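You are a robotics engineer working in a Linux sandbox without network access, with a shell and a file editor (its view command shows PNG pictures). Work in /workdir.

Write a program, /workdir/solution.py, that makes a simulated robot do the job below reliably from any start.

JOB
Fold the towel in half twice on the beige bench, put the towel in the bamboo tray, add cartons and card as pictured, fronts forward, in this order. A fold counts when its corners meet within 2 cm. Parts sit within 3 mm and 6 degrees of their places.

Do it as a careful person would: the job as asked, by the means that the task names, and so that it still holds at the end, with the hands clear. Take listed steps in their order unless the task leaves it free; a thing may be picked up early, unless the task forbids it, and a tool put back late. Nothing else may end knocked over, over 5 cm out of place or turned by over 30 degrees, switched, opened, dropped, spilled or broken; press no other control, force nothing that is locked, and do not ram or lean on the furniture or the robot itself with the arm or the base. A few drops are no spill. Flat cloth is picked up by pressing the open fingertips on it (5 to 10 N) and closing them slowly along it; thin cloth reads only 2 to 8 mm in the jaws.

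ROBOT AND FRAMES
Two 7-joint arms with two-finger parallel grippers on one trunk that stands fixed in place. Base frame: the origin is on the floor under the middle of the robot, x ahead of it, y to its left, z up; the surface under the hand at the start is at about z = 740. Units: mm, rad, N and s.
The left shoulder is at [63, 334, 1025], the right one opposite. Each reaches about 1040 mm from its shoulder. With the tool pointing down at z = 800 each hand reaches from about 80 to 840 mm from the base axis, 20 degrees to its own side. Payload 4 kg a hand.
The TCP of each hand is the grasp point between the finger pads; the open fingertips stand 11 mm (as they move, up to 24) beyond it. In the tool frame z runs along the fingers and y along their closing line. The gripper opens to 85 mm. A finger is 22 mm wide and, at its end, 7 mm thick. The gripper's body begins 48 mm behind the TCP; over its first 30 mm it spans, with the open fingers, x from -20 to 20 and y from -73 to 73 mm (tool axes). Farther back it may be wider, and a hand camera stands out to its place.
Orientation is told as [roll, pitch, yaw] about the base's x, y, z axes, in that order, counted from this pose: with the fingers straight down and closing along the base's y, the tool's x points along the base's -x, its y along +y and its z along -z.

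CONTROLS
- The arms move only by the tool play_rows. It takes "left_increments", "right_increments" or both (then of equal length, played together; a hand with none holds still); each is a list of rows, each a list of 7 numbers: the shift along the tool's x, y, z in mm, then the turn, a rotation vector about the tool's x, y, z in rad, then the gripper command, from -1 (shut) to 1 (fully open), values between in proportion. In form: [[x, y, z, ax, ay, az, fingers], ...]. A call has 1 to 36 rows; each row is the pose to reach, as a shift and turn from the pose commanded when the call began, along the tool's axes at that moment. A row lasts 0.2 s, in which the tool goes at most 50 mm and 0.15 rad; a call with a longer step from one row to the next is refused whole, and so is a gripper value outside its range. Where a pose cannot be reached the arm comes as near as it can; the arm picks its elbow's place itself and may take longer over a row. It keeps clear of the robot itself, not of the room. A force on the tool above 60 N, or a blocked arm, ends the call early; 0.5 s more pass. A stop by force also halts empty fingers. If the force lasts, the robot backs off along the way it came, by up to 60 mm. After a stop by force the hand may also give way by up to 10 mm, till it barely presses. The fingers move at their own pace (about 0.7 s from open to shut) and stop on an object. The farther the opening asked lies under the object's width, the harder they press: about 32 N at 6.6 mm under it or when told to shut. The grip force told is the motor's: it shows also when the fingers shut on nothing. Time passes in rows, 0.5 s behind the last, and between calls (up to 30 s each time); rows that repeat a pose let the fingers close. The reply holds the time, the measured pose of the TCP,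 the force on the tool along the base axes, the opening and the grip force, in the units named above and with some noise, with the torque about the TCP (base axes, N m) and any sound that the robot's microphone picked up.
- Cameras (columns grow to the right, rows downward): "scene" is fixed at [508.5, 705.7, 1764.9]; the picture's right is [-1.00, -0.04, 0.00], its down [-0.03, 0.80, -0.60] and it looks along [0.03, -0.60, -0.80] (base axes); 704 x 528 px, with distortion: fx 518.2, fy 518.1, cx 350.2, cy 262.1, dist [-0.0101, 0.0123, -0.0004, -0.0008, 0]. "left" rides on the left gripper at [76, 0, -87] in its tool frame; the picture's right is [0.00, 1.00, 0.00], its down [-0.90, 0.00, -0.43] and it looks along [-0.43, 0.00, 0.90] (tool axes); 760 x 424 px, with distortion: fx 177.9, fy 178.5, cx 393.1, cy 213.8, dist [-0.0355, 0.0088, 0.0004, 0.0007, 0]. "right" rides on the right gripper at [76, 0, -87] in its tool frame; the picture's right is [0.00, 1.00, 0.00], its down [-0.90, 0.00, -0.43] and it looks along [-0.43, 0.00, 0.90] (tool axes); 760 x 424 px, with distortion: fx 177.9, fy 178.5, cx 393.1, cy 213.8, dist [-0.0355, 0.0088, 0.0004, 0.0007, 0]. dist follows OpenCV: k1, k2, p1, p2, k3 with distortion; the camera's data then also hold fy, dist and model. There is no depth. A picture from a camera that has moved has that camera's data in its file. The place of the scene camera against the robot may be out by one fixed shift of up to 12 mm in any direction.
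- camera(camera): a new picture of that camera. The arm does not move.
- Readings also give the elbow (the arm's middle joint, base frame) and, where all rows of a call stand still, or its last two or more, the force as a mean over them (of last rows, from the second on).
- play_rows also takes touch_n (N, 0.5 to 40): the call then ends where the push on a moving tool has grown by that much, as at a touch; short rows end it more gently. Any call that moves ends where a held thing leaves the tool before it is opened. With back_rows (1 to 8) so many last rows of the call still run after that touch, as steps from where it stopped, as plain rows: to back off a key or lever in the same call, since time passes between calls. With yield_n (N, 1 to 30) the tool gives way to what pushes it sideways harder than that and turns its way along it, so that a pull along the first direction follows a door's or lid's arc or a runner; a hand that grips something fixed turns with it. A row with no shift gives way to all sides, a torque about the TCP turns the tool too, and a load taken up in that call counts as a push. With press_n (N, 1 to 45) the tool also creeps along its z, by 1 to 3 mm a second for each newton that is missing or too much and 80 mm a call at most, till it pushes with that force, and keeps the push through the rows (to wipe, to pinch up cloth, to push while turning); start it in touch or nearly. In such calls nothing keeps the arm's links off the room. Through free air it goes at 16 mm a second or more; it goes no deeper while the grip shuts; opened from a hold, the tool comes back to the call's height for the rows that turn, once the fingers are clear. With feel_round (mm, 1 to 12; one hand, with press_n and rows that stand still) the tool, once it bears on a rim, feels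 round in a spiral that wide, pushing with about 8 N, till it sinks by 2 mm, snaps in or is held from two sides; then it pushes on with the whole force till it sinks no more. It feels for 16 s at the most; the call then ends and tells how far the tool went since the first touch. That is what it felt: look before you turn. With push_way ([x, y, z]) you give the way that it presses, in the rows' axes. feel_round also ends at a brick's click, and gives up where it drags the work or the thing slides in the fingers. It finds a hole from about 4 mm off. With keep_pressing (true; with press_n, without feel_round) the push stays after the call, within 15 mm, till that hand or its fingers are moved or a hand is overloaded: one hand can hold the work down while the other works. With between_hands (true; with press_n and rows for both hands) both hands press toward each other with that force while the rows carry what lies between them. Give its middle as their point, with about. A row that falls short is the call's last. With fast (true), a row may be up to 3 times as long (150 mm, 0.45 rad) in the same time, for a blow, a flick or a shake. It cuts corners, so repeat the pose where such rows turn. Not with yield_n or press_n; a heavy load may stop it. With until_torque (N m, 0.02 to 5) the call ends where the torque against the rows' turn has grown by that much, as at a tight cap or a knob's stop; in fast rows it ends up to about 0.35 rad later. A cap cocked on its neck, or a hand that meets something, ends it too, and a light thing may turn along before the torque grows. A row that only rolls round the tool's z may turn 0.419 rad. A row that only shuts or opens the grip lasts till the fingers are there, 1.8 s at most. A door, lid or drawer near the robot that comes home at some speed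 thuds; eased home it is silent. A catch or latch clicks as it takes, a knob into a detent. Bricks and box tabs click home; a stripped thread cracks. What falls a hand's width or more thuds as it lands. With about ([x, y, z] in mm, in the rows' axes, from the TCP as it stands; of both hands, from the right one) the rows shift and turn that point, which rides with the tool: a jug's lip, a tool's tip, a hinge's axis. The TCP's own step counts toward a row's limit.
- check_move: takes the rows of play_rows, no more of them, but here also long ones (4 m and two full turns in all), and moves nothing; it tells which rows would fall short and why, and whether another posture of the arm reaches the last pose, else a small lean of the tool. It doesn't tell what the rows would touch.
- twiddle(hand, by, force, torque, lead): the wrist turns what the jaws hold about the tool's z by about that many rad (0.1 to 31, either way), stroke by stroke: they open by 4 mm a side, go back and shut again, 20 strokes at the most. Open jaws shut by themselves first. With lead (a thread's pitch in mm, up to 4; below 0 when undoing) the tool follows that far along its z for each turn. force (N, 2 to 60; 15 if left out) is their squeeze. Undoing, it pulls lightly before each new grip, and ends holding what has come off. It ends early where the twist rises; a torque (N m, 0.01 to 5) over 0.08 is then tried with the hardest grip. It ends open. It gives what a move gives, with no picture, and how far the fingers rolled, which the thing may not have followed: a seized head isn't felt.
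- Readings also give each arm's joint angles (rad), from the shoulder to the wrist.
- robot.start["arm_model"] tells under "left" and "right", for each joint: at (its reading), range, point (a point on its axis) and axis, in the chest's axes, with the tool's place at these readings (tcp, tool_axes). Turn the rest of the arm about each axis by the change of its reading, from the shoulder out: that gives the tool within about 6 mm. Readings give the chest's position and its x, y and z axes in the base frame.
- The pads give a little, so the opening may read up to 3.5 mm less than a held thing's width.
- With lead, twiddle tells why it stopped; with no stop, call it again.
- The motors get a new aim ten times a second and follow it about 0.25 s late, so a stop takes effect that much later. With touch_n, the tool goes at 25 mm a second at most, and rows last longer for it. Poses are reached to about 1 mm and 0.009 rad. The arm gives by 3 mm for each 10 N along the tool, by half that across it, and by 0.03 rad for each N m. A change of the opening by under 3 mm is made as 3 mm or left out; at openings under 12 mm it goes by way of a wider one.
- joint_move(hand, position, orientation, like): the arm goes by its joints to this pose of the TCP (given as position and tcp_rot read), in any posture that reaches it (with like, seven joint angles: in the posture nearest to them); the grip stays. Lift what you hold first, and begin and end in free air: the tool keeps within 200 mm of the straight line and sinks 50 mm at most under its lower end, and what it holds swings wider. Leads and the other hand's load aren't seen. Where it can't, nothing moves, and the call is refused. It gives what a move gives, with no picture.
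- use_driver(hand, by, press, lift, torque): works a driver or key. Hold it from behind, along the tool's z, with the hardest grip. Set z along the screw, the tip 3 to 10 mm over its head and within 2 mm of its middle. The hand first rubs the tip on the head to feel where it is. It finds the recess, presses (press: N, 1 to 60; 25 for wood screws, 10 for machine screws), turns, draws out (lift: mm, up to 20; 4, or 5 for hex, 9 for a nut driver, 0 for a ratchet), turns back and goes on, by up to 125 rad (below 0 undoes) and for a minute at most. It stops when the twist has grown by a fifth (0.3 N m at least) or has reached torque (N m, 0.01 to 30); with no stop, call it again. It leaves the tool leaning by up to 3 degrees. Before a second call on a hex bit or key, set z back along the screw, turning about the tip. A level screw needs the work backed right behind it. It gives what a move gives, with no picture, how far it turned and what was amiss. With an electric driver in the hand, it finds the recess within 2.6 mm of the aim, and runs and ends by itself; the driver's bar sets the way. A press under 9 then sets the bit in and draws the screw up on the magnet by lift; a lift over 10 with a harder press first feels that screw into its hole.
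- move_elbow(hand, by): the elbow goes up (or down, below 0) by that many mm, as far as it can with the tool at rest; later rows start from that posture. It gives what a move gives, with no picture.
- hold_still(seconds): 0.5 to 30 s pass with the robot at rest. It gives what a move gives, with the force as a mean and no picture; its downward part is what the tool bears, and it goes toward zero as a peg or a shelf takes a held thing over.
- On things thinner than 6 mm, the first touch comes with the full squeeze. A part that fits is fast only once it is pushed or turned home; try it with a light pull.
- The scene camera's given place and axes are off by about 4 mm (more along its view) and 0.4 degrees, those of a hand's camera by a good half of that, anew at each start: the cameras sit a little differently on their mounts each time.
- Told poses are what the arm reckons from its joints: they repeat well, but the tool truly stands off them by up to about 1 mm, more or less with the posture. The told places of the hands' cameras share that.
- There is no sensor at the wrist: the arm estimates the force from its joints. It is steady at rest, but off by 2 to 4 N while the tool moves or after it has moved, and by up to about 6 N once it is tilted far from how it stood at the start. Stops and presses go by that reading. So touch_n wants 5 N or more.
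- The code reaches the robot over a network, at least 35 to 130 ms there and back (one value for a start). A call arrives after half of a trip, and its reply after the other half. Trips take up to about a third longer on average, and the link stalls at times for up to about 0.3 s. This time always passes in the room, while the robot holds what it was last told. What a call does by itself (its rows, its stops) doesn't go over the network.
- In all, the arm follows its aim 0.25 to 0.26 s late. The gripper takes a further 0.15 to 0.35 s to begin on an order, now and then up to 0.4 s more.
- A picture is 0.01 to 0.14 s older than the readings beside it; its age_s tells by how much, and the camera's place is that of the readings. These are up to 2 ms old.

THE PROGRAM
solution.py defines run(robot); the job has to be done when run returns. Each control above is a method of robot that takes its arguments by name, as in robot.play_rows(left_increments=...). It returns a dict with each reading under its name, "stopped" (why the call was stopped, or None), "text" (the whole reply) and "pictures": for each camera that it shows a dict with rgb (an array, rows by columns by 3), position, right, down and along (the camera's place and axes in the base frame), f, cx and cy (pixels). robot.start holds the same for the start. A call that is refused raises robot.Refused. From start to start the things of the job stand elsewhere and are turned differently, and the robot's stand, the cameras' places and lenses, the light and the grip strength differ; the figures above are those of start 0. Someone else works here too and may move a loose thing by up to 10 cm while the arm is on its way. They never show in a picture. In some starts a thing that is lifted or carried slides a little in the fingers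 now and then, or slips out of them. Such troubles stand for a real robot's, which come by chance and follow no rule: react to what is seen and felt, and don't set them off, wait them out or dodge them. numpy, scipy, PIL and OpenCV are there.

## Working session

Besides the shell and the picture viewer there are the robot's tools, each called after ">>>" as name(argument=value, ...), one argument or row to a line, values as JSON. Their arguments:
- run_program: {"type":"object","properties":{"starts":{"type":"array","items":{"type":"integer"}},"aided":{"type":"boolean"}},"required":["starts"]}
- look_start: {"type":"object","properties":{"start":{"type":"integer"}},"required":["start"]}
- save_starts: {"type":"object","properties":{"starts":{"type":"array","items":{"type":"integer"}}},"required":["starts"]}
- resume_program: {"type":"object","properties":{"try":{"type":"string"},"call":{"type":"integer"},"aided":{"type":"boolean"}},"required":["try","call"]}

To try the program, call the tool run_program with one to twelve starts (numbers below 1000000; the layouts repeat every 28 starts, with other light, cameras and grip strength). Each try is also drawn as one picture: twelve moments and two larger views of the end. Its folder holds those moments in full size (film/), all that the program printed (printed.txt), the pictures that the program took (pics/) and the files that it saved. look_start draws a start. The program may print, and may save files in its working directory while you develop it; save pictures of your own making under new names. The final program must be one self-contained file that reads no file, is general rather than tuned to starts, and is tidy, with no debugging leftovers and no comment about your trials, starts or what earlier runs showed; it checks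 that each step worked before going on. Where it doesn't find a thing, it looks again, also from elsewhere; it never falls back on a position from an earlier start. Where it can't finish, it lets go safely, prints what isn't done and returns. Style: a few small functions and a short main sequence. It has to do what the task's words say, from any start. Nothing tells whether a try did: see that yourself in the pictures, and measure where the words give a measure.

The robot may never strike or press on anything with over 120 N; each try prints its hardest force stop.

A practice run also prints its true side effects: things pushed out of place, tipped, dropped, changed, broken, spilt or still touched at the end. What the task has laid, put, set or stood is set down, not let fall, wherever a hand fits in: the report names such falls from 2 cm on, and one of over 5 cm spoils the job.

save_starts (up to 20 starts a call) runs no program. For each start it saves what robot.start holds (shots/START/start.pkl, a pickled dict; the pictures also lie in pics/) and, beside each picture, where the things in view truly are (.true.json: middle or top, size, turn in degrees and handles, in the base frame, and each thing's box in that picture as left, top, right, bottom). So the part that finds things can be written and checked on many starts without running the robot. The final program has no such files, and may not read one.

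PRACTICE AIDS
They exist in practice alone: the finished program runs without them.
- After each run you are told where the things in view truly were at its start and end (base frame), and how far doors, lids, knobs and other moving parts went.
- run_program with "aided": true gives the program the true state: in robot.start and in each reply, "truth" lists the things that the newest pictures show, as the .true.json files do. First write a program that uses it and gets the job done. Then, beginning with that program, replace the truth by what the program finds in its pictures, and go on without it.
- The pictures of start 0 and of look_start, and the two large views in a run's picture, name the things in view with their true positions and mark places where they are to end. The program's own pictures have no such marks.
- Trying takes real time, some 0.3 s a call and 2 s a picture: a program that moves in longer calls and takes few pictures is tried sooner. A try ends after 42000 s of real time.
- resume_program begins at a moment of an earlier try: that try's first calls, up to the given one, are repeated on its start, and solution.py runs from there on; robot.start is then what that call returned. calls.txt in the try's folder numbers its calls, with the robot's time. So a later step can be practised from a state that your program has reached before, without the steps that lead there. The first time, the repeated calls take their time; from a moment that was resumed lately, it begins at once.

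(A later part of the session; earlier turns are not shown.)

```bash
cd /workdir && cat src/c_things.py src/d_towel.py
```

```text
# ---------------------------------------------------------------- finding the tray, the cartons and the card
# The tray's origin is under the middle of the towel's compartment, x toward the pockets. An item's
# origin is the middle of its foot, x along its width, and its front faces -y.

TRAY = [('bamboo', block((-104.4, 170), (-105.2, 105.6), (0, 29)), True),
        ('bamboo', np.array([[-108, -49.7, 24.6], [-127.4, -49.7, 24.6], [-127.4, 49.7, 24.6], [-108, 49.7, 24.6]]), False),
        ('dark', block((113, 160.8), (-74, -25.9), (29.8,)), True),
        ('dark', block((115, 158.8), (7.2, 76.6), (29.8,)), True),
        ('dark', block((-120.2, -115.3), (-36.4, 36.4), (24.6,)), True)]
TRAY_FLOOR = 5.0


class Item:
    """`sunk`: how deep it sits in its seat, `hold`: how far under its top it is gripped,
    `rest`: the height of its foot and how much of it is hidden where it is found."""

    def __init__(self, name, colour, size, seat, sunk, hold, rest=(0, 0)):
        self.name, self.colour, self.size = name, colour, np.array(size, float)
        self.sunk, self.hold, self.rest = sunk, hold, rest
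        self.seat = place_of([*seat, TRAY_FLOOR], -90)
        self.radius = np.hypot(*size[:2]) / 2

    def shape(self, hidden=0):
        width, depth, height = self.size
        return [(self.colour, block((-width / 2, width / 2), (-depth / 2, depth / 2), (hidden, height)), True)]


WASH = Item('blue carton', 'blue', (44, 44, 135), (137, -50), sunk=25, hold=17)
CREAM = Item('pink carton', 'pink', (66, 40, 90), (137, 42), sunk=25, hold=6)
CARD = Item('price card', 'yellow', (70, 3, 62), (-117.7, 0), sunk=20, hold=10, rest=(5, 17))
ITEMS = [WASH, CREAM, CARD]


def tray_guesses(view):
    """The likeliest places of the tray: a rim of wood with none around it."""
    xs, ys, across = np.arange(150, 950, 4.0), np.arange(-650, 350, 4.0), np.arange(-220, 221, 4.0)
    wood = np.nan_to_num(view.flat(view.colour('bamboo'), grid(place_of(Z * (BENCH + 25)), xs, ys)))
    tries = []
    for yaw in range(-32, 33, 4):
        x, y, _ = grid(place_of([0, 0, 0], -yaw), across, across).transpose(2, 0, 1)
        beyond = np.maximum(np.abs(x - 32) - 138, np.abs(y) - 106)
        rim, around = (beyond < 0) & ((beyond > -20) | (x > 100)), (beyond > 4) & (beyond < 24)
        score = cv2.filter2D(wood, -1, (rim / rim.sum() - around / around.sum()).astype(np.float32), borderType=cv2.BORDER_CONSTANT)
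        row, column = np.unravel_index(np.argmax(score), score.shape)
        tries.append((score[row, column], place_of([xs[row], ys[column], BENCH], yaw)))
    return [place for _, place in sorted(tries, key=lambda each: -each[0])[:4]]


def tray_in(view, guess=None):
    """The tray's place in the view, or None."""
    def fitted(place):
        return fit([view], TRAY, place, (10, 10, 0.5, 0, 0, 4), (9, 6, 4, 2.5, 2))

    fits = [] if guess is None else [fitted(guess)]
    if not fits or fits[0][1] < 0.7:
        fits += [fitted(fitted(place)[0]) for place in tray_guesses(view)]
    place, share = max(fits, key=lambda each: each[1])
    return place if share > 0.5 else None


def centroid(outline):
    moments = cv2.moments(outline)
    return np.array([moments['m10'], moments['m01']]) / max(moments['m00'], 1e-9)


def sightings(view, item):
    """Where the view shows the item's colour in the item's outline, as (overlap, place), best first."""
    mask = cv2.morphologyEx(np.nan_to_num(view.colour(item.colour)), cv2.MORPH_CLOSE, np.ones((3, 3)))
    corners = item.shape(item.rest[1])[0][1]
    foot, middle = BENCH + item.rest[0], BENCH + item.rest[0] + corners[:, 2].mean()
    found = []
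    for contour in cv2.findContours(mask.astype(np.uint8), cv2.RETR_EXTERNAL, cv2.CHAIN_APPROX_SIMPLE)[0]:
        blob = cv2.convexHull(contour).astype(np.float32)
        aim = view.point(centroid(blob), middle)
        if cv2.contourArea(contour) < 25 or not 200 < aim[0] < 1000 or abs(aim[1]) > 750:
            continue
        tries = []
        for yaw in range(0, 180, 10):
            place = place_of(at(aim, foot), yaw)
            for _ in range(3):
                outline = cv2.convexHull(view.pixels(carried(place, corners)).astype(np.float32))
                place[:3, 3] += aim - view.point(centroid(outline), middle)
            common = cv2.intersectConvexConvex(outline, blob)[0]
            tries.append((common / (cv2.contourArea(outline) + cv2.contourArea(blob) - common), place))
        found.append(max(tries, key=lambda each: each[0]))
    return sorted(found, key=lambda each: -each[0])


def standing(views, item, place):
    return fit(views, item.shape(item.rest[1]), place, (8, 8, 0.3, 0, 0, 8))


# Print on the cartons' tops, as (weight, half width, nearest y, farthest y): the pink carton's dark
# date line, and the blue carton's white name and the dark thumb notch at its front edge.
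TOP_PRINT = {CREAM: [(-2, 17, -9, -4), (1, 17, -13, -11), (1, 17, -2, 0)],
             WASH: [(2, 11, -1.5, 1.5), (-1, 11, 4, 7), (-1, 11, -7, -4),
                    (-2.5, 2.5, -16.7, -15.7), (1.25, 2.5, -14, -13), (1.25, 2.5, -19.7, -18.7),
                    (2.5, 14, -16.7, -15.7), (-1.25, 14, -14, -13), (-1.25, 14, -19.7, -18.7)]}


def front_scores(view, item, place, turns):
    """For each turn of the place, how much the view speaks for the item's front facing its -y."""
    scores = []
    for turn in turns:
        frame = place @ place_of(Z * item.size[2], turn)
        if item is CARD:
            facing = frame[:3, 1] @ (view.eye - frame[:3, 3]) / np.linalg.norm(view.eye - frame[:3, 3])
            face = grid(frame @ place_of(-Z * 24, axes=turned(X * 90)), np.arange(-25, 26), np.arange(-16, 17))
            red, green, _ = cv2.split(view.flat(view.rgb, face) + 10)
            printed = np.std(np.log(red / green))
            scores.append(-np.sign(facing) * np.clip(printed - 0.06, -0.06, 0.06) * (abs(facing) > 0.4))
        else:
            bright = np.log(view.rgb.max(axis=2) + 5)
            scores.append(max(sum(weight * np.mean(view.flat(bright, grid(frame, np.linspace(-half, half, 15), np.linspace(near, far, 4) + slack)))
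                                  for weight, half, near, far in TOP_PRINT[item]) for slack in (-0.8, 0, 0.8)))
    return np.nan_to_num(scores)


# ---------------------------------------------------------------- finding the towel
# The towel's origin is its middle on the bench, x the way that runs most nearly ahead.

Cloth = namedtuple('Cloth', 'place size whole view')
FLAT = [('teal', block((-158.5, 158.5), (-157, 157), (0, 5)), True)]
FAR_LEFT_EDGES = [('teal', np.array([[-100, 0, 10], [-8, 0, 10], [0, -8, 10], [0, -90, 10]]), False)]
TOWEL_LOOKOUTS = [(520, 200), (450, 420), (650, 300), (650, 50), (450, 0), (520, 200)]
# By the number of folds: the height of its outline, from how high it is looked at, and the outline's size.
LAYERED = [(5, 260, (320, 320)), (8, 170, (165, 327)), (15, 150, (166, 166))]


def largest(mask):
    """The mask's largest patch, filled in."""
    contours = cv2.findContours(mask.astype(np.uint8), cv2.RETR_EXTERNAL, cv2.CHAIN_APPROX_NONE)[0]
    return cv2.drawContours(np.zeros(mask.shape, np.uint8), sorted(contours, key=cv2.contourArea)[-1:], -1, 1, cv2.FILLED)


def grown(mask, pixels):
    return cv2.dilate(mask, cv2.getStructuringElement(cv2.MORPH_ELLIPSE, (2 * pixels + 1,) * 2))


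def towel_in(view, height):
    """The tightest rectangle round the towel in the view, or None."""
    points = grid(place_of(Z * (BENCH + height)), np.arange(150, 1100, 1.5), np.arange(-550, 750, 1.5))
    rgb = view.flat(view.without().rgb, points)
    near = largest(grown((view.flat(view.colour('teal'), points) > 0.5).astype(np.uint8), 9))
    if near.sum() < 3000:
        return None
    red, _, blue = cv2.split(rgb / np.nanmedian(rgb[grown(near, 6) > near], axis=0))
    mask = largest((blue - red > 0.19) & (near > 0))
    middle, _, angle = cv2.minAreaRect(points[mask > 0][:, :2].astype(np.float32))
    place = place_of(at(middle, BENCH), nearest_turn(angle, 0, 90))
    size = np.ptp(carried(np.linalg.inv(place), points[mask > 0]), axis=0)[:2] + 1
    return Cloth(place, size, not np.isnan(red[grown(mask, 3) > 0]).any(), view)


def find_towel(arms, point, folds):
    """The towel, seen whole from right above by the left hand."""
    height, above, _ = LAYERED[folds]
    for elsewhere in TOWEL_LOOKOUTS:
        pose = touching('left', place_of(at(point, BENCH)), (0, 0.55 * above, above), 90, (-22, 0), 85)
        arms.travel('left', within_reach('left', pose, 715))
        cloth = towel_in(arms.view('left'), height)
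        if cloth is not None and cloth.whole:
            return cloth
        point, above = elsewhere if cloth is None else cloth.place[:2, 3], min(above + 30, 300)
    raise Trouble('the towel was not found')


def far_left_corner(view, guess):
    corner, share = fit([view.without()], FAR_LEFT_EDGES, guess, (15, 15, 0.1, 0, 0, 3), (24, 12, 6, 4, 3))
    return corner if share > 0.5 else guess


def lies_in(view, tray):
    """Whether the view shows the towel in its compartment and none of it on the rim."""
    across = np.arange(-110.0, 111)
    teal = view.flat(view.colour('teal'), grid(tray @ place_of(Z * 27), across, across)) > 0.5
    rim = np.maximum(np.abs(across[:, None]), np.abs(across)) > 102
    return teal[~rim].mean() > 0.4 and teal[rim].mean() < 0.02


# ---------------------------------------------------------------- folding the towel and laying it in the tray

PARKED = {'left': pose_of([400, 540, 1020], 90, 85), 'right': pose_of([340, -540, 1020], -90, 85)}


def touching(hand, place, point, yaw, lean, opening, edge=0.0):
    """The pose with the fingertips, or their `edge` along tool x, at a point of the place; all in that place's axes."""
    axes = turned(Y * lean[1]) @ turned(X * lean[0]) @ turned(Z * yaw) @ FINGERS_DOWN
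    return tool_pose(hand, place @ place_of(point - axes @ [edge, 0, 23.5 - opening ** 2 / 580], axes=axes), opening)


def pressing(arms, hands, force, openings=None, way=(0, 0, 0)):
    """Presses the fingertips down while they go through the openings or along the way."""
    down = np.mean([-axes_of(arms.pose(hand))[2] for hand in hands], axis=0)
    arms.both({hand: [changed(arms.pose(hand), way, opening=opening) for opening in openings or [None] * 5] for hand in hands},
              press_n=force, push_way=down.tolist(), step=10)


def press_on(arms, poses, force):
    arms.both({hand: [pose] for hand, pose in poses.items()})
    for _ in range(3):
        pressing(arms, poses, force)
        if all(arms.reading[hand + '_ft_force'][2] > 0.7 * force for hand in poses):
            return


def spread(arms, hands, opening):
    """Lets pinched cloth go, smoothing it with the opening fingertips, and lifts the hands off."""
    pressing(arms, hands, 4)
    pressing(arms, hands, 4, [30, (30 + opening) / 2, opening])
    arms.both({hand: [changed(arms.pose(hand), z=CLEAR)] for hand in hands}, step=30)


def pinch(arms, poses, force, thickness):
    """Presses the open fingertips on the cloth and closes them along it; tells whether they lift at least that thickness."""
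    press_on(arms, poses, force)
    wide = max(pose[6] for pose in poses.values())
    pressing(arms, poses, force, [*np.linspace(wide, 14, int(np.ceil((wide - 14) / 9)) + 1)[1:], 0, 0])
    for _ in range(3):
        if max(map(arms.width, poses)) > 26:
            pressing(arms, poses, force / 2)
    held = {hand: arms.pose(hand) for hand in poses}
    lost = arms.play({hand: [changed(pose, by=Z * 22)] for hand, pose in held.items()}, step=11)
    if not lost and min(map(arms.width, poses)) >= thickness:
        return True
    arms.both({hand: [changed(pose, by=Z * 4)] for hand, pose in held.items()}, step=11)
    spread(arms, poses, wide + 8)
    return False


def slide_towel(arms, towel, goal):
    """Draws the flat towel to the goal under the left hand's fingertips."""
    way = at(goal, BENCH) - towel[:3, 3]
    yaw = nearest_turn(np.degrees(np.arctan2(way[1], way[0])), 30, 180)
    start = pose_of(towel[:3, 3] + way * 120 / np.linalg.norm(way) + Z * 27, yaw, 60)
    arms.travel('left', changed(start, by=Z * 60))
    press_on(arms, {'left': start}, 6)
    pressing(arms, ['left'], 6, [None], way)
    arms.move('left', changed(arms.pose('left'), z=CLEAR))


def on_middle_line(place, *steps):
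    """Both hands' paths near their own side edges of the towel, leaning outward."""
    def pose(hand, ahead, height, opening, forward=0.0, twist=0.0):
        spot = place @ place_of([ahead, 132 * SIDE[hand], height], twist)
        return touching(hand, spot, np.zeros(3), 90 * SIDE[hand], (-22 * SIDE[hand], -forward), opening, -11)

    return {hand: [pose(hand, *step) for step in steps] for hand in SIDE}


def strip_place(tray):
    """Where the towel is to lie after its first fold: beside the tray, in reach of both hands."""
    x = np.clip(tray[0, 3] - 60, 415, 560)
    return place_of([x, max(tray[1, 3] + 170, 16, 554 - np.sqrt(705 ** 2 - (x - 33) ** 2)) + 157, BENCH])


def fold_once(arms, cloth, tray):
    """Lifts the towel by its middle line with both hands and lays it down doubled; tells whether it did.

    The twisted pinch leaves the upper layer 8 mm to the left, which the second fold takes back."""
    towel = fit([cloth.view.without()], FLAT, cloth.place, (10, 10, 0.1, 0, 0, 3))[0]
    if max(stretch(hand, path) for hand, path in on_middle_line(towel, (0, 9, 32), (0, 184, 0)).items()) > 720:
        slide_towel(arms, towel, tray[:2, 3] + [40, 350])
        return False
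    arms.both(on_middle_line(towel, (0, 150, 85)))
    seen, share = fit([arms.view(hand).without() for hand in SIDE], FLAT, towel, (10, 10, 0.1, 0, 0, 3))
    if share < 0.45 or np.linalg.norm(seen[:3, 3] - towel[:3, 3]) > 12:
        return False
    if not pinch(arms, {hand: on_middle_line(seen, (1 + 2 * SIDE[hand], 9, 32, 0, -22))[hand][0] for hand in SIDE}, 7, 1):
        return False
    strip = strip_place(tray)
    lift, swing = on_middle_line(seen, (0, 184, 0)), on_middle_line(strip, (260, 174, 0, 28))
    arms.both({hand: lift[hand] + swing[hand] for hand in SIDE}, step=35)
    arms.both(on_middle_line(strip, (210, 151, 0, 28), (160, 141, 0, 28), (125, 127, 0, 22), (90, 105, 0, 17), (-40, 16, 0, 10)), step=17)
    arms.both(on_middle_line(strip, (-40, 17, 30, 10), (-44, 38, 30)), step=14)
    arms.both({hand: [changed(arms.pose(hand), z=CLEAR)] for hand in SIDE})
    return True


def fold_again(arms, cloth, _):
    """With the left hand, turns the strip's right end over onto its left end; tells whether it did."""
    def on_strip(along, height, lean, opening=0):
        return touching('left', corner, np.array([-81.5, along, height]), 180, (lean, 0), opening)

    def arc(turns):
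        return [on_strip(start + (end - start) * (1 - np.cos(turn)) / 2, 8 + 20 * turn / np.pi + 124 * np.sin(turn),
                         8 - 33 * min(1, turn / 2.2)) for turn in turns * np.pi / 30]

    start, end = 9 - cloth.size[1], -43
    corner = place_of(far_left_corner(cloth.view, cloth.place @ place_of(at(cloth.size / 2, 0)))[:3, 3], yaw_of(cloth.place))
    arms.travel('left', on_strip(start, 110, 8, 40))
    if not pinch(arms, {'left': on_strip(start, 15, 8, 40)}, 18, 2):
        return False
    arms.move('left', *arc(np.arange(3, 16)), step=15)
    corner = far_left_corner(arms.view('left'), corner @ place_of(-Y * 18))
    arms.move('left', *arc(np.arange(16, 31)), step=15)
    arms.move('left', *[on_strip(end + along, height, -25, 30) for along, height in ((8, 36), (8, 36), (55, 53), (55, 148))], step=15)
    return True


def fold_towel(arms, tray):
    """Folds the towel twice on the bench; returns it as last seen."""
    point, folds = tray[:2, 3] + [70, 370], 0
    for _ in range(9):
        cloth = find_towel(arms, point, folds)
        if folds and np.abs(cloth.size - LAYERED[folds][2]).max() > 15:
            raise Trouble('the corners of fold %d do not meet' % folds)
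        if folds == 2:
            return cloth
        point = cloth.place[:2, 3]
        if (fold_once, fold_again)[folds](arms, cloth, tray):
            point, folds = point + [0, 65] if folds else strip_place(tray)[:2, 3] + [38, 0], folds + 1
        arms.travel('right', PARKED['right'])
    raise Trouble('the towel was not pinched up')


def trail_in(arms, cloth, tray):
    """With the right hand, takes the folded towel near its last crease and trails it into the tray."""
    def near_crease(place, along, height, opening=0):
        return touching('right', place, np.array([0, along + 47 - cloth.size[1] / 2, height]), -180, (0, -lean), opening)

    for lean in range(0, 30, 3):
        if stretch('right', [near_crease(cloth.place, 0, height) for height in (20, 100)]) < 722:
            break
    arms.move('left', pose_of([cloth.place[0, 3] - 35, max(cloth.place[1, 3] + 160, 420), 960], 90, 85, (-40, 0)))
    arms.travel('right', near_crease(cloth.place, 0, 100, 62))
    if pinch(arms, {'right': near_crease(cloth.place, 0, 28, 62)}, 18, 13):
        arms.move('right', near_crease(cloth.place, 0, 45), near_crease(tray, 205, 72), step=15)
        seen = tray_in(arms.view('right').without(), tray)
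        tray = tray if seen is None else seen
        arms.move('right', near_crease(tray, 40, 72), near_crease(tray, 0, 21), step=15)
        spread(arms, ['right'], 70)


def stow_towel(arms, cloth, tray):
    """Puts the folded towel in the tray; returns the tray's place."""
    for _ in range(4):
        trail_in(arms, cloth, tray)
        tray, view = find_tray(arms, tray)
        if lies_in(view, tray):
            arms.move('left', PARKED['left'])
            return tray
        arms.travel('right', PARKED['right'])
        cloth = find_towel(arms, cloth.place[:2, 3], 2)
    raise Trouble('the towel does not lie in the tray')
```

```bash
cd /workdir && cat src/e_items.py src/f_main.py src/dbg.py dev/full.py; cat g.sh logs.sh build.sh dv.py
```

```text
# ---------------------------------------------------------------- the cartons and the card

CARRY = 790.0
NUDGES = [(0, 0), (0, 2), (0, -2), (1, 0), (-1, 0), (-5, 0), (0, 0), (0, 3.5), (0, -3.5), (1, 2), (-1, -2), (1, -2), (-1, 2)]
LOOKOUTS = [(480, -330, 1040), (600, -400, 980), (400, -420, 980), (600, -220, 980), (400, -130, 1020)]


def lookout(arms, point, yaw=-90.0, back=0.0):
    """The right hand's view with the tool at the point, or that far behind it as seen from the camera."""
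    pose = tool_pose('right', place_of(point + back * heading(yaw), axes=axes_of(pose_of(point, yaw, 85))), 85)
    arms.travel('right', within_reach('right', pose, 715))
    return arms.view('right')


def find_tray(arms, guess=None):
    """The tray's place, and the view from right above it."""
    lookouts = [np.array(spot, float) for spot in LOOKOUTS]
    for _ in range(8):
        view = lookout(arms, lookouts[0] if guess is None else carried(guess, [20, -60, 230]))
        tray = tray_in(view.without(), guess)
        if tray is not None and guess is not None and np.linalg.norm(tray[:3, 3] - guess[:3, 3]) < 40:
            return tray, view
        lookouts, guess = lookouts[1:] + lookouts[:1], tray
    raise Trouble('the tray was not found')


def examine(arms, item, place):
    """Looks closely at an item; returns its place, turned so that its front is its -y, or None."""
    turns = (0, 90, 180, 270) if item is WASH else (0, 180)
    facing = nearest_turn(yaw_of(place) + 90, -90, 180) if item is CARD else -90
    scores = np.zeros(len(turns))
    for yaw in (facing, facing - 180, facing):
        view = lookout(arms, at(place[:3, 3], 940 if item is WASH else CLEAR), yaw, -75 if item is CARD else 50)
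        overlap, seen = next(iter(sightings(view, item)), (0, None))
        if overlap < 0.5:
            return None
        seen = standing([view], item, seen)[0]
        seen = place_of(seen[:3, 3], nearest_turn(yaw_of(seen), yaw_of(place), turns[1]))
        scores = scores * (np.linalg.norm(seen[:3, 3] - place[:3, 3]) < 8) + front_scores(view, item, seen, turns)
        place = seen
        if np.diff(np.sort(scores))[-1] > 0.07:
            return place @ place_of([0, 0, 0], turns[np.argmax(scores)])
    return None


def find_item(arms, item, view):
    """The item's place, from what the view and, if need be, further views suggest."""
    for spot in LOOKOUTS:
        for overlap, guess in sightings(view, item)[:2]:
            place = examine(arms, item, guess) if overlap > 0.35 else None
            if place is not None:
                return place
        view = lookout(arms, np.array(spot, float))
    raise Trouble('the %s was not found standing' % item.name)


def holding(item, place, grasp, opening, rise=0.0):
    """The right hand's pose with the item at the place, raised by so much; `grasp` is the item's place in the tool."""
    return changed(tool_pose('right', place @ np.linalg.inv(grasp), opening), by=Z * rise)


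def choose_grasp(item, places):
    """From above by front and back, leaning only as much as the arm's reach asks."""
    def grasp(lean):
        return np.linalg.inv(place_of(Z * (item.size[2] - item.hold), axes=turned(Y * lean) @ FINGERS_DOWN))

    def cost(lean):
        return max(stretch('right', [holding(item, place, grasp(lean), 0, 45) for place in places]), 720) + abs(lean) / 20

    return grasp(min(range(-15, 16), key=cost))


def pick(arms, item, place, grasp):
    """Grips the item gently; returns its place in the tool."""
    depth = item.size[1]
    arms.travel('right', holding(item, place, grasp, 85, item.hold + 30))
    view = arms.view('right')
    seen, share = fit([view], item.shape(item.rest[1]), place, (0.5 if item is CARD else 3, 3, 0.3, 0, 0, 2))
    if share < 0.45 or np.linalg.norm(seen[:3, 3] - place[:3, 3]) > 5:
        raise Trouble('the %s is no longer where it was' % item.name)
    arms.move('right', holding(item, seen, grasp, depth + 20, item.hold + 30))
    if arms.feel('right', holding(item, seen, grasp, depth + 20)):
        raise Trouble('the fingers met something at the %s' % item.name)
    arms.grip('right', max(depth - 4, 0))
    if not is_held(arms, item):
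        raise Trouble('the %s is not between the fingers' % item.name)
    held = np.linalg.inv(tool_place(arms.pose('right'))) @ seen
    return place_of([held[0, 3], 0, held[2, 3]], axes=grasp[:3, :3])


def is_held(arms, item):
    depth = item.size[1]
    return arms.opening['right'] < depth and abs(arms.width('right') - depth) < min(depth / 2, 2.5)


def way_round(start, goal, obstacles):
    """The corner of the shortest way with one corner that keeps off the (point, radius) obstacles, or None."""
    def free(a, b):
        line = np.linspace(a, b, 30)
        return all(np.linalg.norm(line - point, axis=1).min() >= min(radius, np.linalg.norm(start - point) - 1)
                   for point, radius in obstacles)

    corners = [np.array([x, y]) for x in np.arange(max(start[0], goal[0]), min(start[0], goal[0]) - 250, -20)
               for y in np.linspace(start[1], goal[1], 9)]
    corners.sort(key=lambda corner: np.linalg.norm(corner - start) + np.linalg.norm(corner - goal))
    return next((corner for corner in corners if free(start, corner) and free(corner, goal)), None)


def carry(arms, item, grasp, goal, others):
    """Lifts the held item and takes it to above the goal, round the other items or else over them."""
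    now = arms.pose('right')
    start = (tool_place(now) @ grasp)[:3, 3]
    for foot in (CARRY, 822, 847, 897):
        corner = way_round(start[:2], goal[:2, 3], [(place[:2, 3], item.radius + other.radius + 12)
                                                    for other, place in others if place[2, 3] + other.size[2] + 10 > foot])
        if corner is not None:
            break
    lifted, over = changed(now, by=Z * (foot - start[2])), holding(item, goal, grasp, now[6], foot - goal[2, 3])
    arms.move('right', lifted, step=15)
    arms.move('right', np.array([*corner, *(lifted + over)[2:] / 2]), over, step=25)


def seen_in_hand(arms, view, item, grasp):
    """The item's place in the tool, as it may have slid; the camera sees the card edge on, and cannot tell."""
    if not is_held(arms, item):
        raise Trouble('the %s has slipped out' % item.name)
    if item is CARD:
        return grasp
    tool = tool_place(arms.pose('right'))
    seen, share = max((fit([view], item.shape(), tool @ place_of(Z * slide) @ grasp, (4, 0.7, 4, 0.2, 1.5, 0.3))
                       for slide in range(-8, 25, 4)), key=lambda each: each[1])
    if share < 0.4:
        raise Trouble('the %s is not seen in the fingers' % item.name)
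    return np.linalg.inv(tool) @ seen


def aim(arms, item, grasp, tray, seat):
    """Holds the item over a seat of the tray, by what the camera sees of both; returns grasp and tray as seen."""
    for _ in range(4):
        view = arms.view('right')
        held = seen_in_hand(arms, view, item, grasp)
        place = tool_place(arms.pose('right')) @ held
        tray = tray_in(view.without(carried(place, item.shape()[0][1])), tray)
        if tray is None:
            raise Trouble('the tray is no longer where it was')
        if np.linalg.norm((np.linalg.inv(tray @ seat) @ place)[:2, 3]) < 0.6:
            break
        arms.move('right', holding(item, tray @ seat, held, arms.opening['right'], CARRY - BENCH - TRAY_FLOOR), step=15)
    return held, tray


def insert(arms, item, grasp, tray):
    """Lowers the held item till it stands on the floor of its seat; returns the tray's place.

    It is in once its foot has sunk well under the rim, or under the highest point at which it was stopped."""
    rim = BENCH + TRAY_FLOOR + item.sunk
    for nudge in NUDGES:
        seat = place_of([*nudge, 0]) @ item.seat
        held, tray = aim(arms, item, grasp, tray, seat)
        above = arms.pose('right')
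        arms.feel('right', holding(item, tray @ seat, held, above[6], -8))
        foot = (tool_place(arms.pose('right')) @ seen_in_hand(arms, arms.view('right'), item, grasp))[2, 3]
        note('foot', foot)
        if foot < rim - 6:
            return tray
        rim = max(rim, foot)
        arms.move('right', above, step=15)
    raise Trouble('the %s does not go into its seat' % item.name)


def let_go(arms, item):
    arms.grip('right', item.size[1] + 20)
    arms.move('right', changed(arms.pose('right'), by=Z * (item.hold + 35)), step=20)


def is_seated(view, item, tray):
    seat = tray @ item.seat
    seen, share = fit([view], item.shape(item.sunk), seat, (4, 4, 2, 0, 0, 4))
    return share > 0.5 and np.linalg.norm(seen[:3, 3] - seat[:3, 3]) < 4


def find_rough(view, item):
    overlap, place = next(iter(sightings(view, item)), (0, None))
    return place if overlap > 0.3 else None


def add_item(arms, item, tray):
    """Stands one item in its seat; returns the tray's place."""
    why = 'the %s does not stay in its seat' % item.name
    for attempt in range(7):
        tray, view = find_tray(arms, tray)
        if attempt and is_seated(view, item, tray):
            return tray
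        place = find_item(arms, item, view)
        others = [(other, tray @ other.seat if ITEMS.index(other) < ITEMS.index(item) else find_rough(view, other))
                  for other in ITEMS if other is not item]
        others = [(other, where) for other, where in others if where is not None]
        grasp = choose_grasp(item, [place, tray @ item.seat])
        try:
            grasp = pick(arms, item, place, grasp)
            carry(arms, item, grasp, tray @ item.seat, others)
            tray = insert(arms, item, grasp, tray)
        except Trouble as trouble:
            why = trouble
            if is_held(arms, item):
                carry(arms, item, grasp, place, others)
                arms.feel('right', holding(item, place, grasp, arms.opening['right'], -4))
        let_go(arms, item)
    raise Trouble(why)


# ---------------------------------------------------------------- the job

def clear_hands(arms):
    """Opens the fingers where they are, then lifts the hands and parks them."""
    for hand in SIDE:
        arms.play({hand: [changed(arms.pose(hand), opening=max(arms.opening[hand], min(arms.width(hand) + 25, 85)))]})
        arms.play({hand: [changed(arms.pose(hand), z=max(arms.pose(hand)[2], 960)), PARKED[hand]]})


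def run(robot):
    arms = Arms(robot)
    to_do = ['fold the towel twice', 'put the towel in the tray'] + ['add the ' + item.name for item in ITEMS]
    try:
        arms.move('left', PARKED['left'])
        tray = find_tray(arms)[0]
        cloth = fold_towel(arms, tray)
        to_do.pop(0)
        tray = stow_towel(arms, cloth, tray)
        to_do.pop(0)
        for item in ITEMS:
            tray = add_item(arms, item, tray)
            to_do.pop(0)
    except Trouble as trouble:
        print('Not done: %s (%s).' % ('; '.join(to_do), trouble))
    clear_hands(arms)


# ---- development overlay
import traceback, os, pickle, time, builtins
np.set_printoptions(precision=1, suppress=True, linewidth=220)
_log = open('log.txt', 'w'); _shots = []
def log(*a): builtins.print(*a, file=_log, flush=True)
def variant(n):
    for k in range(n):
        try:
            os.close(os.open('/tmp/variant_%d' % k, os.O_CREAT | os.O_EXCL)); return k
        except FileExistsError: pass
    return 0
def thing(T, name, key='centre'):
    T = T['truth'] if isinstance(T, dict) and 'truth' in T else T
    T = T.get('things', []) if isinstance(T, dict) else (T or [])
    return next((t for t in T if t['name'] == name and key in t), None)
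_play, _TAG, TRUTH = Arms.play, [''], {}
def note_truth(r):
    T = r.get('truth'); T = T.get('things', []) if isinstance(T, dict) else (T or [])
    for t in T: TRUTH[t['name'] + ('' if 'centre' in t else ' top')] = t
def _dplay(self, paths, step=45.0, **o):
    r = _play(self, paths, step, **o); L = self.reading; note_truth(L)
    extra = [l[:200] for l in L['text'].split('\n') if not l.startswith(('left_', 'right_', 'chest', 'clock')) and 'joints allow' not in l]
    log('  [%.0f]' % L['clock'], ' | '.join('%s %s e=%s F=%s w=%s ff=%s q7=%.1f q3=%.1f' % (h[0], np.round(self.pose(h)[:6]).astype(int).tolist(), np.round((self.pose(h) - paths[h][-1])[:6], 1).tolist(), L[h + '_ft_force'], L[h + '_gripper_width'], L[h + '_finger_force'], L[h + '_joint angles'][6], L[h + '_joint angles'][2]) for h in paths).replace(', ', ','), list(o), r or '', 'NOTE %s' % extra if extra else '')
    return r
def _dpicture(self, camera, tag=None):
    import sys
    r = self.robot.camera(camera=camera); note_truth(r); pic = r['pictures'][camera]
    tag = tag or sys._getframe(1).f_code.co_name + ':' + sys._getframe(2).f_code.co_name
    log('  pic', len(_shots), camera, tag)
    _shots.append(dict(tag=tag, cam=camera, pic=pic, truth=r.get('truth'), pose={h: self.pose(h) for h in SIDE}, width={h: self.width(h) for h in SIDE}))
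    return pic
Arms.play, Arms.picture = _dplay, _dpicture
def save():
    out = []
    for s in _shots:
        s = dict(s); s['pic'] = dict(s['pic']); s['pic']['rgb'] = cv2.imencode('.png', s['pic']['rgb'])[1]; out.append(s)
    pickle.dump(out, open('shots.pkl', 'wb'))
def note(*a): log('#', *a)
def traced(*names):
    def fmt(v):
        if isinstance(v, np.ndarray) and v.shape == (4, 4): return '<%.1f,%.1f,%.1f|%.1f>' % (*v[:3, 3], yaw_of(v))
        if isinstance(v, Item): return v.colour
        if isinstance(v, Cloth): return fmt(v.place) + str(np.round(v.size).tolist()).replace(', ', ',')
        if isinstance(v, (tuple, list)): return '(' + ','.join(fmt(k) for k in v[:6]) + ')'
        if isinstance(v, (View, Arms)): return ''
        if isinstance(v, (float, np.floating)): return '%.2f' % v
        if isinstance(v, np.ndarray): return str(np.round(v, 2).tolist()).replace(', ', ',')[:200]
        return str(v)[:200]
    for n in names:
        def wrap(f, n=n):
            def g(*a, **k):
                try: r = f(*a, **k)
                except Trouble as t: log('!', n, str(t)[:150]); raise
                log('>', n, *[fmt(x) for x in a if isinstance(x, (Item, str))], '=', fmt(r)); return r
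            return g
        if n in globals(): globals()[n] = wrap(globals()[n])
P = dict(m=2, dx=2, back=50, lean=0)
def corners_now(tag, ref=None):
    T = TRUTH.get('towel')
    if not T or 'own_corners' not in T: log('GAP', tag, 'unknown'); return None
    O = np.array(T['own_corners'], float)
    if tag == 'fold1':
        log('GAP1 top-bottom right', (O[2] - O[1]).astype(int).tolist(), 'left', (O[3] - O[0]).astype(int).tolist(), 'at', O[0].astype(int).tolist(), 'top', T['top_z'])
    else:
        log('GAP', tag, '%.0f' % max(np.linalg.norm(p[:2] - q[:2]) for p in O for q in O), 'rel', (O - [*O[0, :2], 740]).astype(int).tolist(), 'top', T['top_z'])
    return O

NAMES = {'blue': 'large wash carton', 'pink': 'small cream carton', 'yellow': 'price card'}
def true_rel(item):
    t, T = TRUTH.get(NAMES[item.colour]), TRUTH.get('bamboo tray')
    if not t or not T: return 'unknown'
    tray = place_of(np.array(T['centre'], float), T['yaw'] + 90) @ place_of([-21, 0, -15])
    return '%s yaw %s tilt %s' % (np.round(carried(np.linalg.inv(tray), t['centre']) - item.seat[:3, 3] - Z * item.size[2] / 2).astype(int).tolist(), t['yaw'], t.get('tilt'))
def after(name, f):
    g = globals()[name]
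    def h(*a, **k):
        r = g(*a, **k); f(r, *a, **k); return r
    globals()[name] = h
def standard():
    traced('pinch', 'find_towel', 'far_left_corner', 'lies_in', 'slide_towel', 'find_tray', 'examine', 'pick', 'aim', 'insert', 'is_seated', 'way_round', 'carry', 'add_item', 'fold_towel', 'stow_towel', 'find_item')
    after('find_towel', lambda r, a, p, folds: folds and corners_now('fold%d' % folds))
    after('lies_in', lambda r, *a: corners_now('tray'))
    after('aim', lambda r, a, item, *k: log('AIM', item.colour, true_rel(item)))
    after('is_seated', lambda r, v, item, t: log('SEAT', item.colour, r, true_rel(item)))
    after('examine', lambda r, a, item, p: log('  true', TRUTH.get(NAMES[item.colour], {}).get('centre'), TRUTH.get(NAMES[item.colour], {}).get('yaw')))
def guarded(f, robot):
    log('variant', variant(12))
    try: f(robot)
    except Exception: log('! CRASH', traceback.format_exc()); print('CRASH')
    finally: save()
standard()
_run = run
def run(robot): guarded(_run, robot)
#!/bin/bash
./logs.sh 'GAP|^!|Error|# par|# foot|AIM|SEAT|left the tool|> (pinch|lies_in) = False' $1 | sed -E "s/^  \[([0-9]*)\].*left the tool.*/SLIP@@\1/; s/top-bottom //; s/ at \[[^]]*\]//; s/, /,/g; s/rel \[\[0,0,[0-9]*\],//; s/\]\] top [0-9.]*/]/; s/ top [0-9.]*//; s/# foot ([0-9]*).*/f\1/; s/GAP ?//; s/\.0\b//g; s/ yaw -90//; s/ tilt 0//; s/AIM (.)[a-z]* /\1/; s/SEAT [a-z]* True /OK/; s/(right|left) \[/[/g; s/@@/_/; s/== runs\/[0-9]*_start([0-9]*).*/@\1/" | cut -c1-140 | tr '\n' ' ' | tr '@' '\n'; echo
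#!/bin/bash
# logs of the last run_program call; optional grep pattern
n=${2:-$(ls -d runs/* | tail -1 | sed 's/runs\/\([0-9]*\)_.*/\1/')}
for d in $(grep -H '^variant' runs/${n}_*/log.txt | sort -t' ' -k2n | cut -d: -f1); do echo "== $d"; grep -E "${1:-.}" $d; done
#!/bin/bash
cat src/[a-f]_*.py src/dbg.py dev/$1.py > solution.py; rm -f /tmp/variant_*; python3 -m pyflakes solution.py 2>/dev/null; python3 -c "import ast;ast.parse(open('solution.py').read())"
import glob as _g
exec(''.join(open(f).read() for f in sorted(_g.glob('src/[a-f]_*.py'))))
from vis import load, th
from mont import mont
np.set_printoptions(precision=2,suppress=True,linewidth=200)
def views(S):
    M={}
    for x in S:
        h=x['cam']
        if h=='scene': x['v']=View(x['pic']); continue
        if h not in M and x['width'][h]>84: M.update(camera_mount(h,x['pic'],x['pose'][h]))
        x['v']=View(x['pic'],x['pose'][h],M.get(h),x['width'][h])
    return M
def note(*a): pass
def draw(v,shape,pl,crop=None,sc=3,reach=2.5):
    uv=np.vstack([v.pixels(carried(pl,p[1])) for p in shape])
    x0,y0=np.maximum(uv.min(0)-12,0).astype(int); x1,y1=(uv.max(0)+12).astype(int)
    if crop: x0,y0,x1,y1=crop
    im=cv2.resize(np.nan_to_num(v.rgb[y0:y1,x0:x1,::-1]).astype('u1'),None,fx=sc,fy=sc,interpolation=cv2.INTER_CUBIC).copy()
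    for part in shape:
        m,n,aim,st,_=edge_marks(v,part,pl,reach); uv=v.pixels(carried(pl,m))
        for q,w,k in zip(uv,aim,st):
            cv2.circle(im,tuple(((q-[x0,y0]+.5)*sc).astype(int)),1,(0,0,255),-1)
            if k>0: cv2.circle(im,tuple(((w-[x0,y0]+.5)*sc).astype(int)),1,(0,255,0),-1)
    return im
```

```bash
cd /workdir && ./g.sh 027; ls dev; cat dev/g7.py; nproc; free -g
```

```text
50 1 [6,6,7] [5,7,5] fold2 17 [-5,8,25],[-8,15,15],[6,6,8] tray 18 [-8,9,31],[-6,17,19],[4,10,13] b[1,1,46] yaw -91 f747 OK[0,1,0] p[-1,2,45] tilt 1 f747 OK[-1,1,1] y[1,2,48] f762 y[0,4,47] f763 y[1,0,48] tilt 1 f745 OK[1,-1,1] tilt 1 
53 1 [4,9,7] [3,9,5] fold2 9 [1,2,22],[-2,9,14],[3,8,8] tray 17 [-4,7,27],[-3,17,18],[0,15,12] b[-1,1,46] f744 OK[-1,1,0] p[-1,2,46] tilt 1 f744 OK[-1,2,1] y[-1,-1,46] tilt 1 f745 OK[1,0,1] 
30 1 [5,9,7] [3,8,5] fold2 12 [4,-1,24],[-2,9,14],[4,9,8] tray 16 [1,2,30],[-2,16,18],[2,13,12] b[0,1,46] f744 OK[-1,1,0] p[-1,1,45] tilt 1 f743 OK[0,1,1] yaw -89 y[-1,0,45] f746 OK[0,0,1] 
39 1 [6,7,7] [4,6,5] fold2 13 [2,-4,22],[-2,8,14],[4,7,8] tray 14 [2,-3,27],[0,11,19],[2,10,13] b[0,2,46] tilt 1 f744 OK[0,2,0] p[-1,1,45] yaw -89 tilt 1 f744 OK[-1,2,1] y[0,0,46] f745 OK[0,0,1] 
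37 1 [7,8,7] [4,8,5] fold2 13 [5,4,25],[0,13,14],[5,7,8] tray 20 [-2,11,29],[0,20,18],[2,14,12] b[1,2,46] tilt 1 f745 OK[0,1,0] p[0,2,44] tilt 1 f744 OK[-1,2,1] y[-1,0,47] tilt 1 f745 SEAT yellow False [1,1,1] tilt 3 y[1,-2,48] f744 OK[0,-2,1] 
42 1 [5,10,7] [3,10,5] fold2 18 [-11,-1,22],[-4,3,15],[3,10,8] tray 17 [-8,0,28],[0,3,19],[7,8,13] b[0,2,50] tilt 1 f743 OK[0,1,0] p[-1,2,46] tilt 1 f744 OK[-1,2,1] y[0,3,44] f762 y[-1,3,45] f763 y[-1,0,44] f745 OK[0,0,1] 
55 1 [5,9,7] [2,8,5] fold2 17 [1,9,23],[-7,16,14],[2,8,8] tray 21 [0,11,31],[-4,21,18],[-1,12,13] b[1,1,46] tilt 1 f745 OK[1,1,0] yaw -89 p[1,1,44] tilt 1 f744 OK[2,2,1] y[0,-1,47] f745 SEAT yellow False [2,-1,1] tilt 3 y[1,-1,47] f760 y[0,-1,48] f744 OK[0,0,1] 
34 1 [5,8,7] [5,7,5] fold2 10 [4,-3,22],[2,7,14],[5,7,8] tray 13 [0,-7,27],[1,6,19],[5,1,13] b[0,2,48] tilt 1 f744 OK[0,1,0] p[-1,2,46] tilt 1 f744 OK[-1,2,1] y[0,1,46] f746 OK[-1,1,1] tilt 1 
54 1 [10,6,6] [8,7,4] fold2 20 [5,-13,23],[2,5,14],[8,7,7] tray 17 [0,-10,30],[0,7,19],[6,5,13] b[1,2,46] f745 OK[0,1,0] p[0,2,45] tilt 1 f744 OK[0,1,1] y[1,1,48] f745 OK[0,1,1] 
28 1 [8,7,7] [6,8,5] fold2 18 [4,-10,21],[1,5,14],[6,8,8] tray 25 [7,-24,27],[5,-8,19],[7,-2,12] b[1,2,46] f744 OK[0,1,0] p[0,1,45] f745 OK[0,2,1] y[0,0,46] tilt 1 f745 OK[0,0,1] 
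49 1 [5,6,7] [6,7,5] fold2 9 [4,0,26],[4,8,14],[6,7,8] tray 9 [4,-8,31],[7,0,19],[7,-1,13] b[0,3,46] tilt 1 f744 OK[-1,1,0] p[-1,2,45] tilt 1 f745 OK[-1,2,1] y[0,2,45] f746 OK[0,1,1] tilt 1 
33 1 [9,8,7] [7,10,4] fold2 13 [1,-2,22],[1,9,14],[7,9,7] tray 14 [-2,-5,27],[-1,9,19],[6,5,13] b[1,1,46] f743 OK[0,0,0] p[-6,1,46] tilt 1 f743 OK[0,1,1] y[1,-1,45] f748 OK[0,-1,1] tilt 1 
d_towel_v1.py
d_towel_v2.py
d_towel_v3.py
d_towel_v4.py
e1.py
e10.py
e2.py
e3.py
e4.py
e5.py
e6.py
e7.py
e8.py
e9.py
e_items_v1.py
f1.py
f2.py
full.py
g1.py
g2.py
g3.py
g4.py
g5.py
g6.py
g7.py
lib0.py
def show(c): log('cloth', c.place[:2,3], '%.1f'%yaw_of(c.place), c.size, '%.2f'%c.fill, c.whole); return c
def first_fold(a):
    a.move('left',PARKED['left'])
    tray,_ = find_tray(a)
    home=tray[:2,3]+[40,350]; spot=tray[:2,3]+[70,370]
    for _ in range(3):
        c,v=find_towel(a,spot,5,260); show(c)
        towel,share=flat_towel(v,c.place); log('towel',towel[:2,3],'%.1f %.2f'%(yaw_of(towel),share),TRUTH['towel']['centre'])
        far=max(stretch(h,p) for h,p in on_middle_line(towel,(0,9,32),(0,184,0)).items())
        if far<720: break
        log('# slide',far,home); slide_towel(a,towel,home); spot=home
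    xs=np.clip(tray[0,3]-60,415,560); y0=max(tray[1,3]+170,16,554-np.sqrt(705**2-(xs+30-63)**2)); strip=place_of([xs,y0+157,BENCH])
    fold_once(a,towel,strip)
    a.both({'right':[pose_of([xs-120,y0-380,935],-90,85,(35,0))],'left':[changed(a.pose('left'))]})
    return tray,strip
traced('pinch')
def run(robot):
    V=variant(12); log('variant', V); a = Arms(robot); P.clear()
    P.update(off=0,dx=3,h=28,left=3,right=-1,dq=0,h3=72,F4=4,al=8,be=-25,al3=0)
    P.update(a=29,W2=40,F2=18,back=45,off=-82,dx=5,stroke=[])
    P['phi']=[-20,-24,-28][V%3]
    P['q'],P['W'],P['al3'],P['F']=[(42,60,0,18),(45,66,0,18),(15,60,20,14)][V//4]
    log('# par',P['phi'],P['q'],P['W'])
    try:
        tray,strip=first_fold(a)
        c,v=find_towel(a,strip[:2,3]+[38,0],8,170); show(c); corners_now('fold1')
        fold_again(a,c,v)
        c,_=find_towel(a,c.place[:2,3]+[0,65],15,150); show(c); corners_now('fold2')
        a.move('left',pose_of([strip[0,3],max(strip[1,3]+223,420),960],90,85,(-40,0)))
        lay_in_tray(a,c,tray)
        t0=tray; tray,v=find_tray(a,tray); c=show(Cloth(v,20)); corners_now('tray'); log('# in tray',carried(np.linalg.inv(tray),c.place[:3,3])[:2],'%.1f'%(yaw_of(c.place)-yaw_of(tray)),'moved',(tray-t0)[:2,3])
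    except Trouble as t: print('NOT DONE', t); log('! NOT DONE',t)
    except Exception: log('! CRASH',traceback.format_exc())
    finally: save()
2
               total        used        free      shared  buff/cache   available
Mem:               3           0           3           0           0           3
Swap:              0           0           0
```

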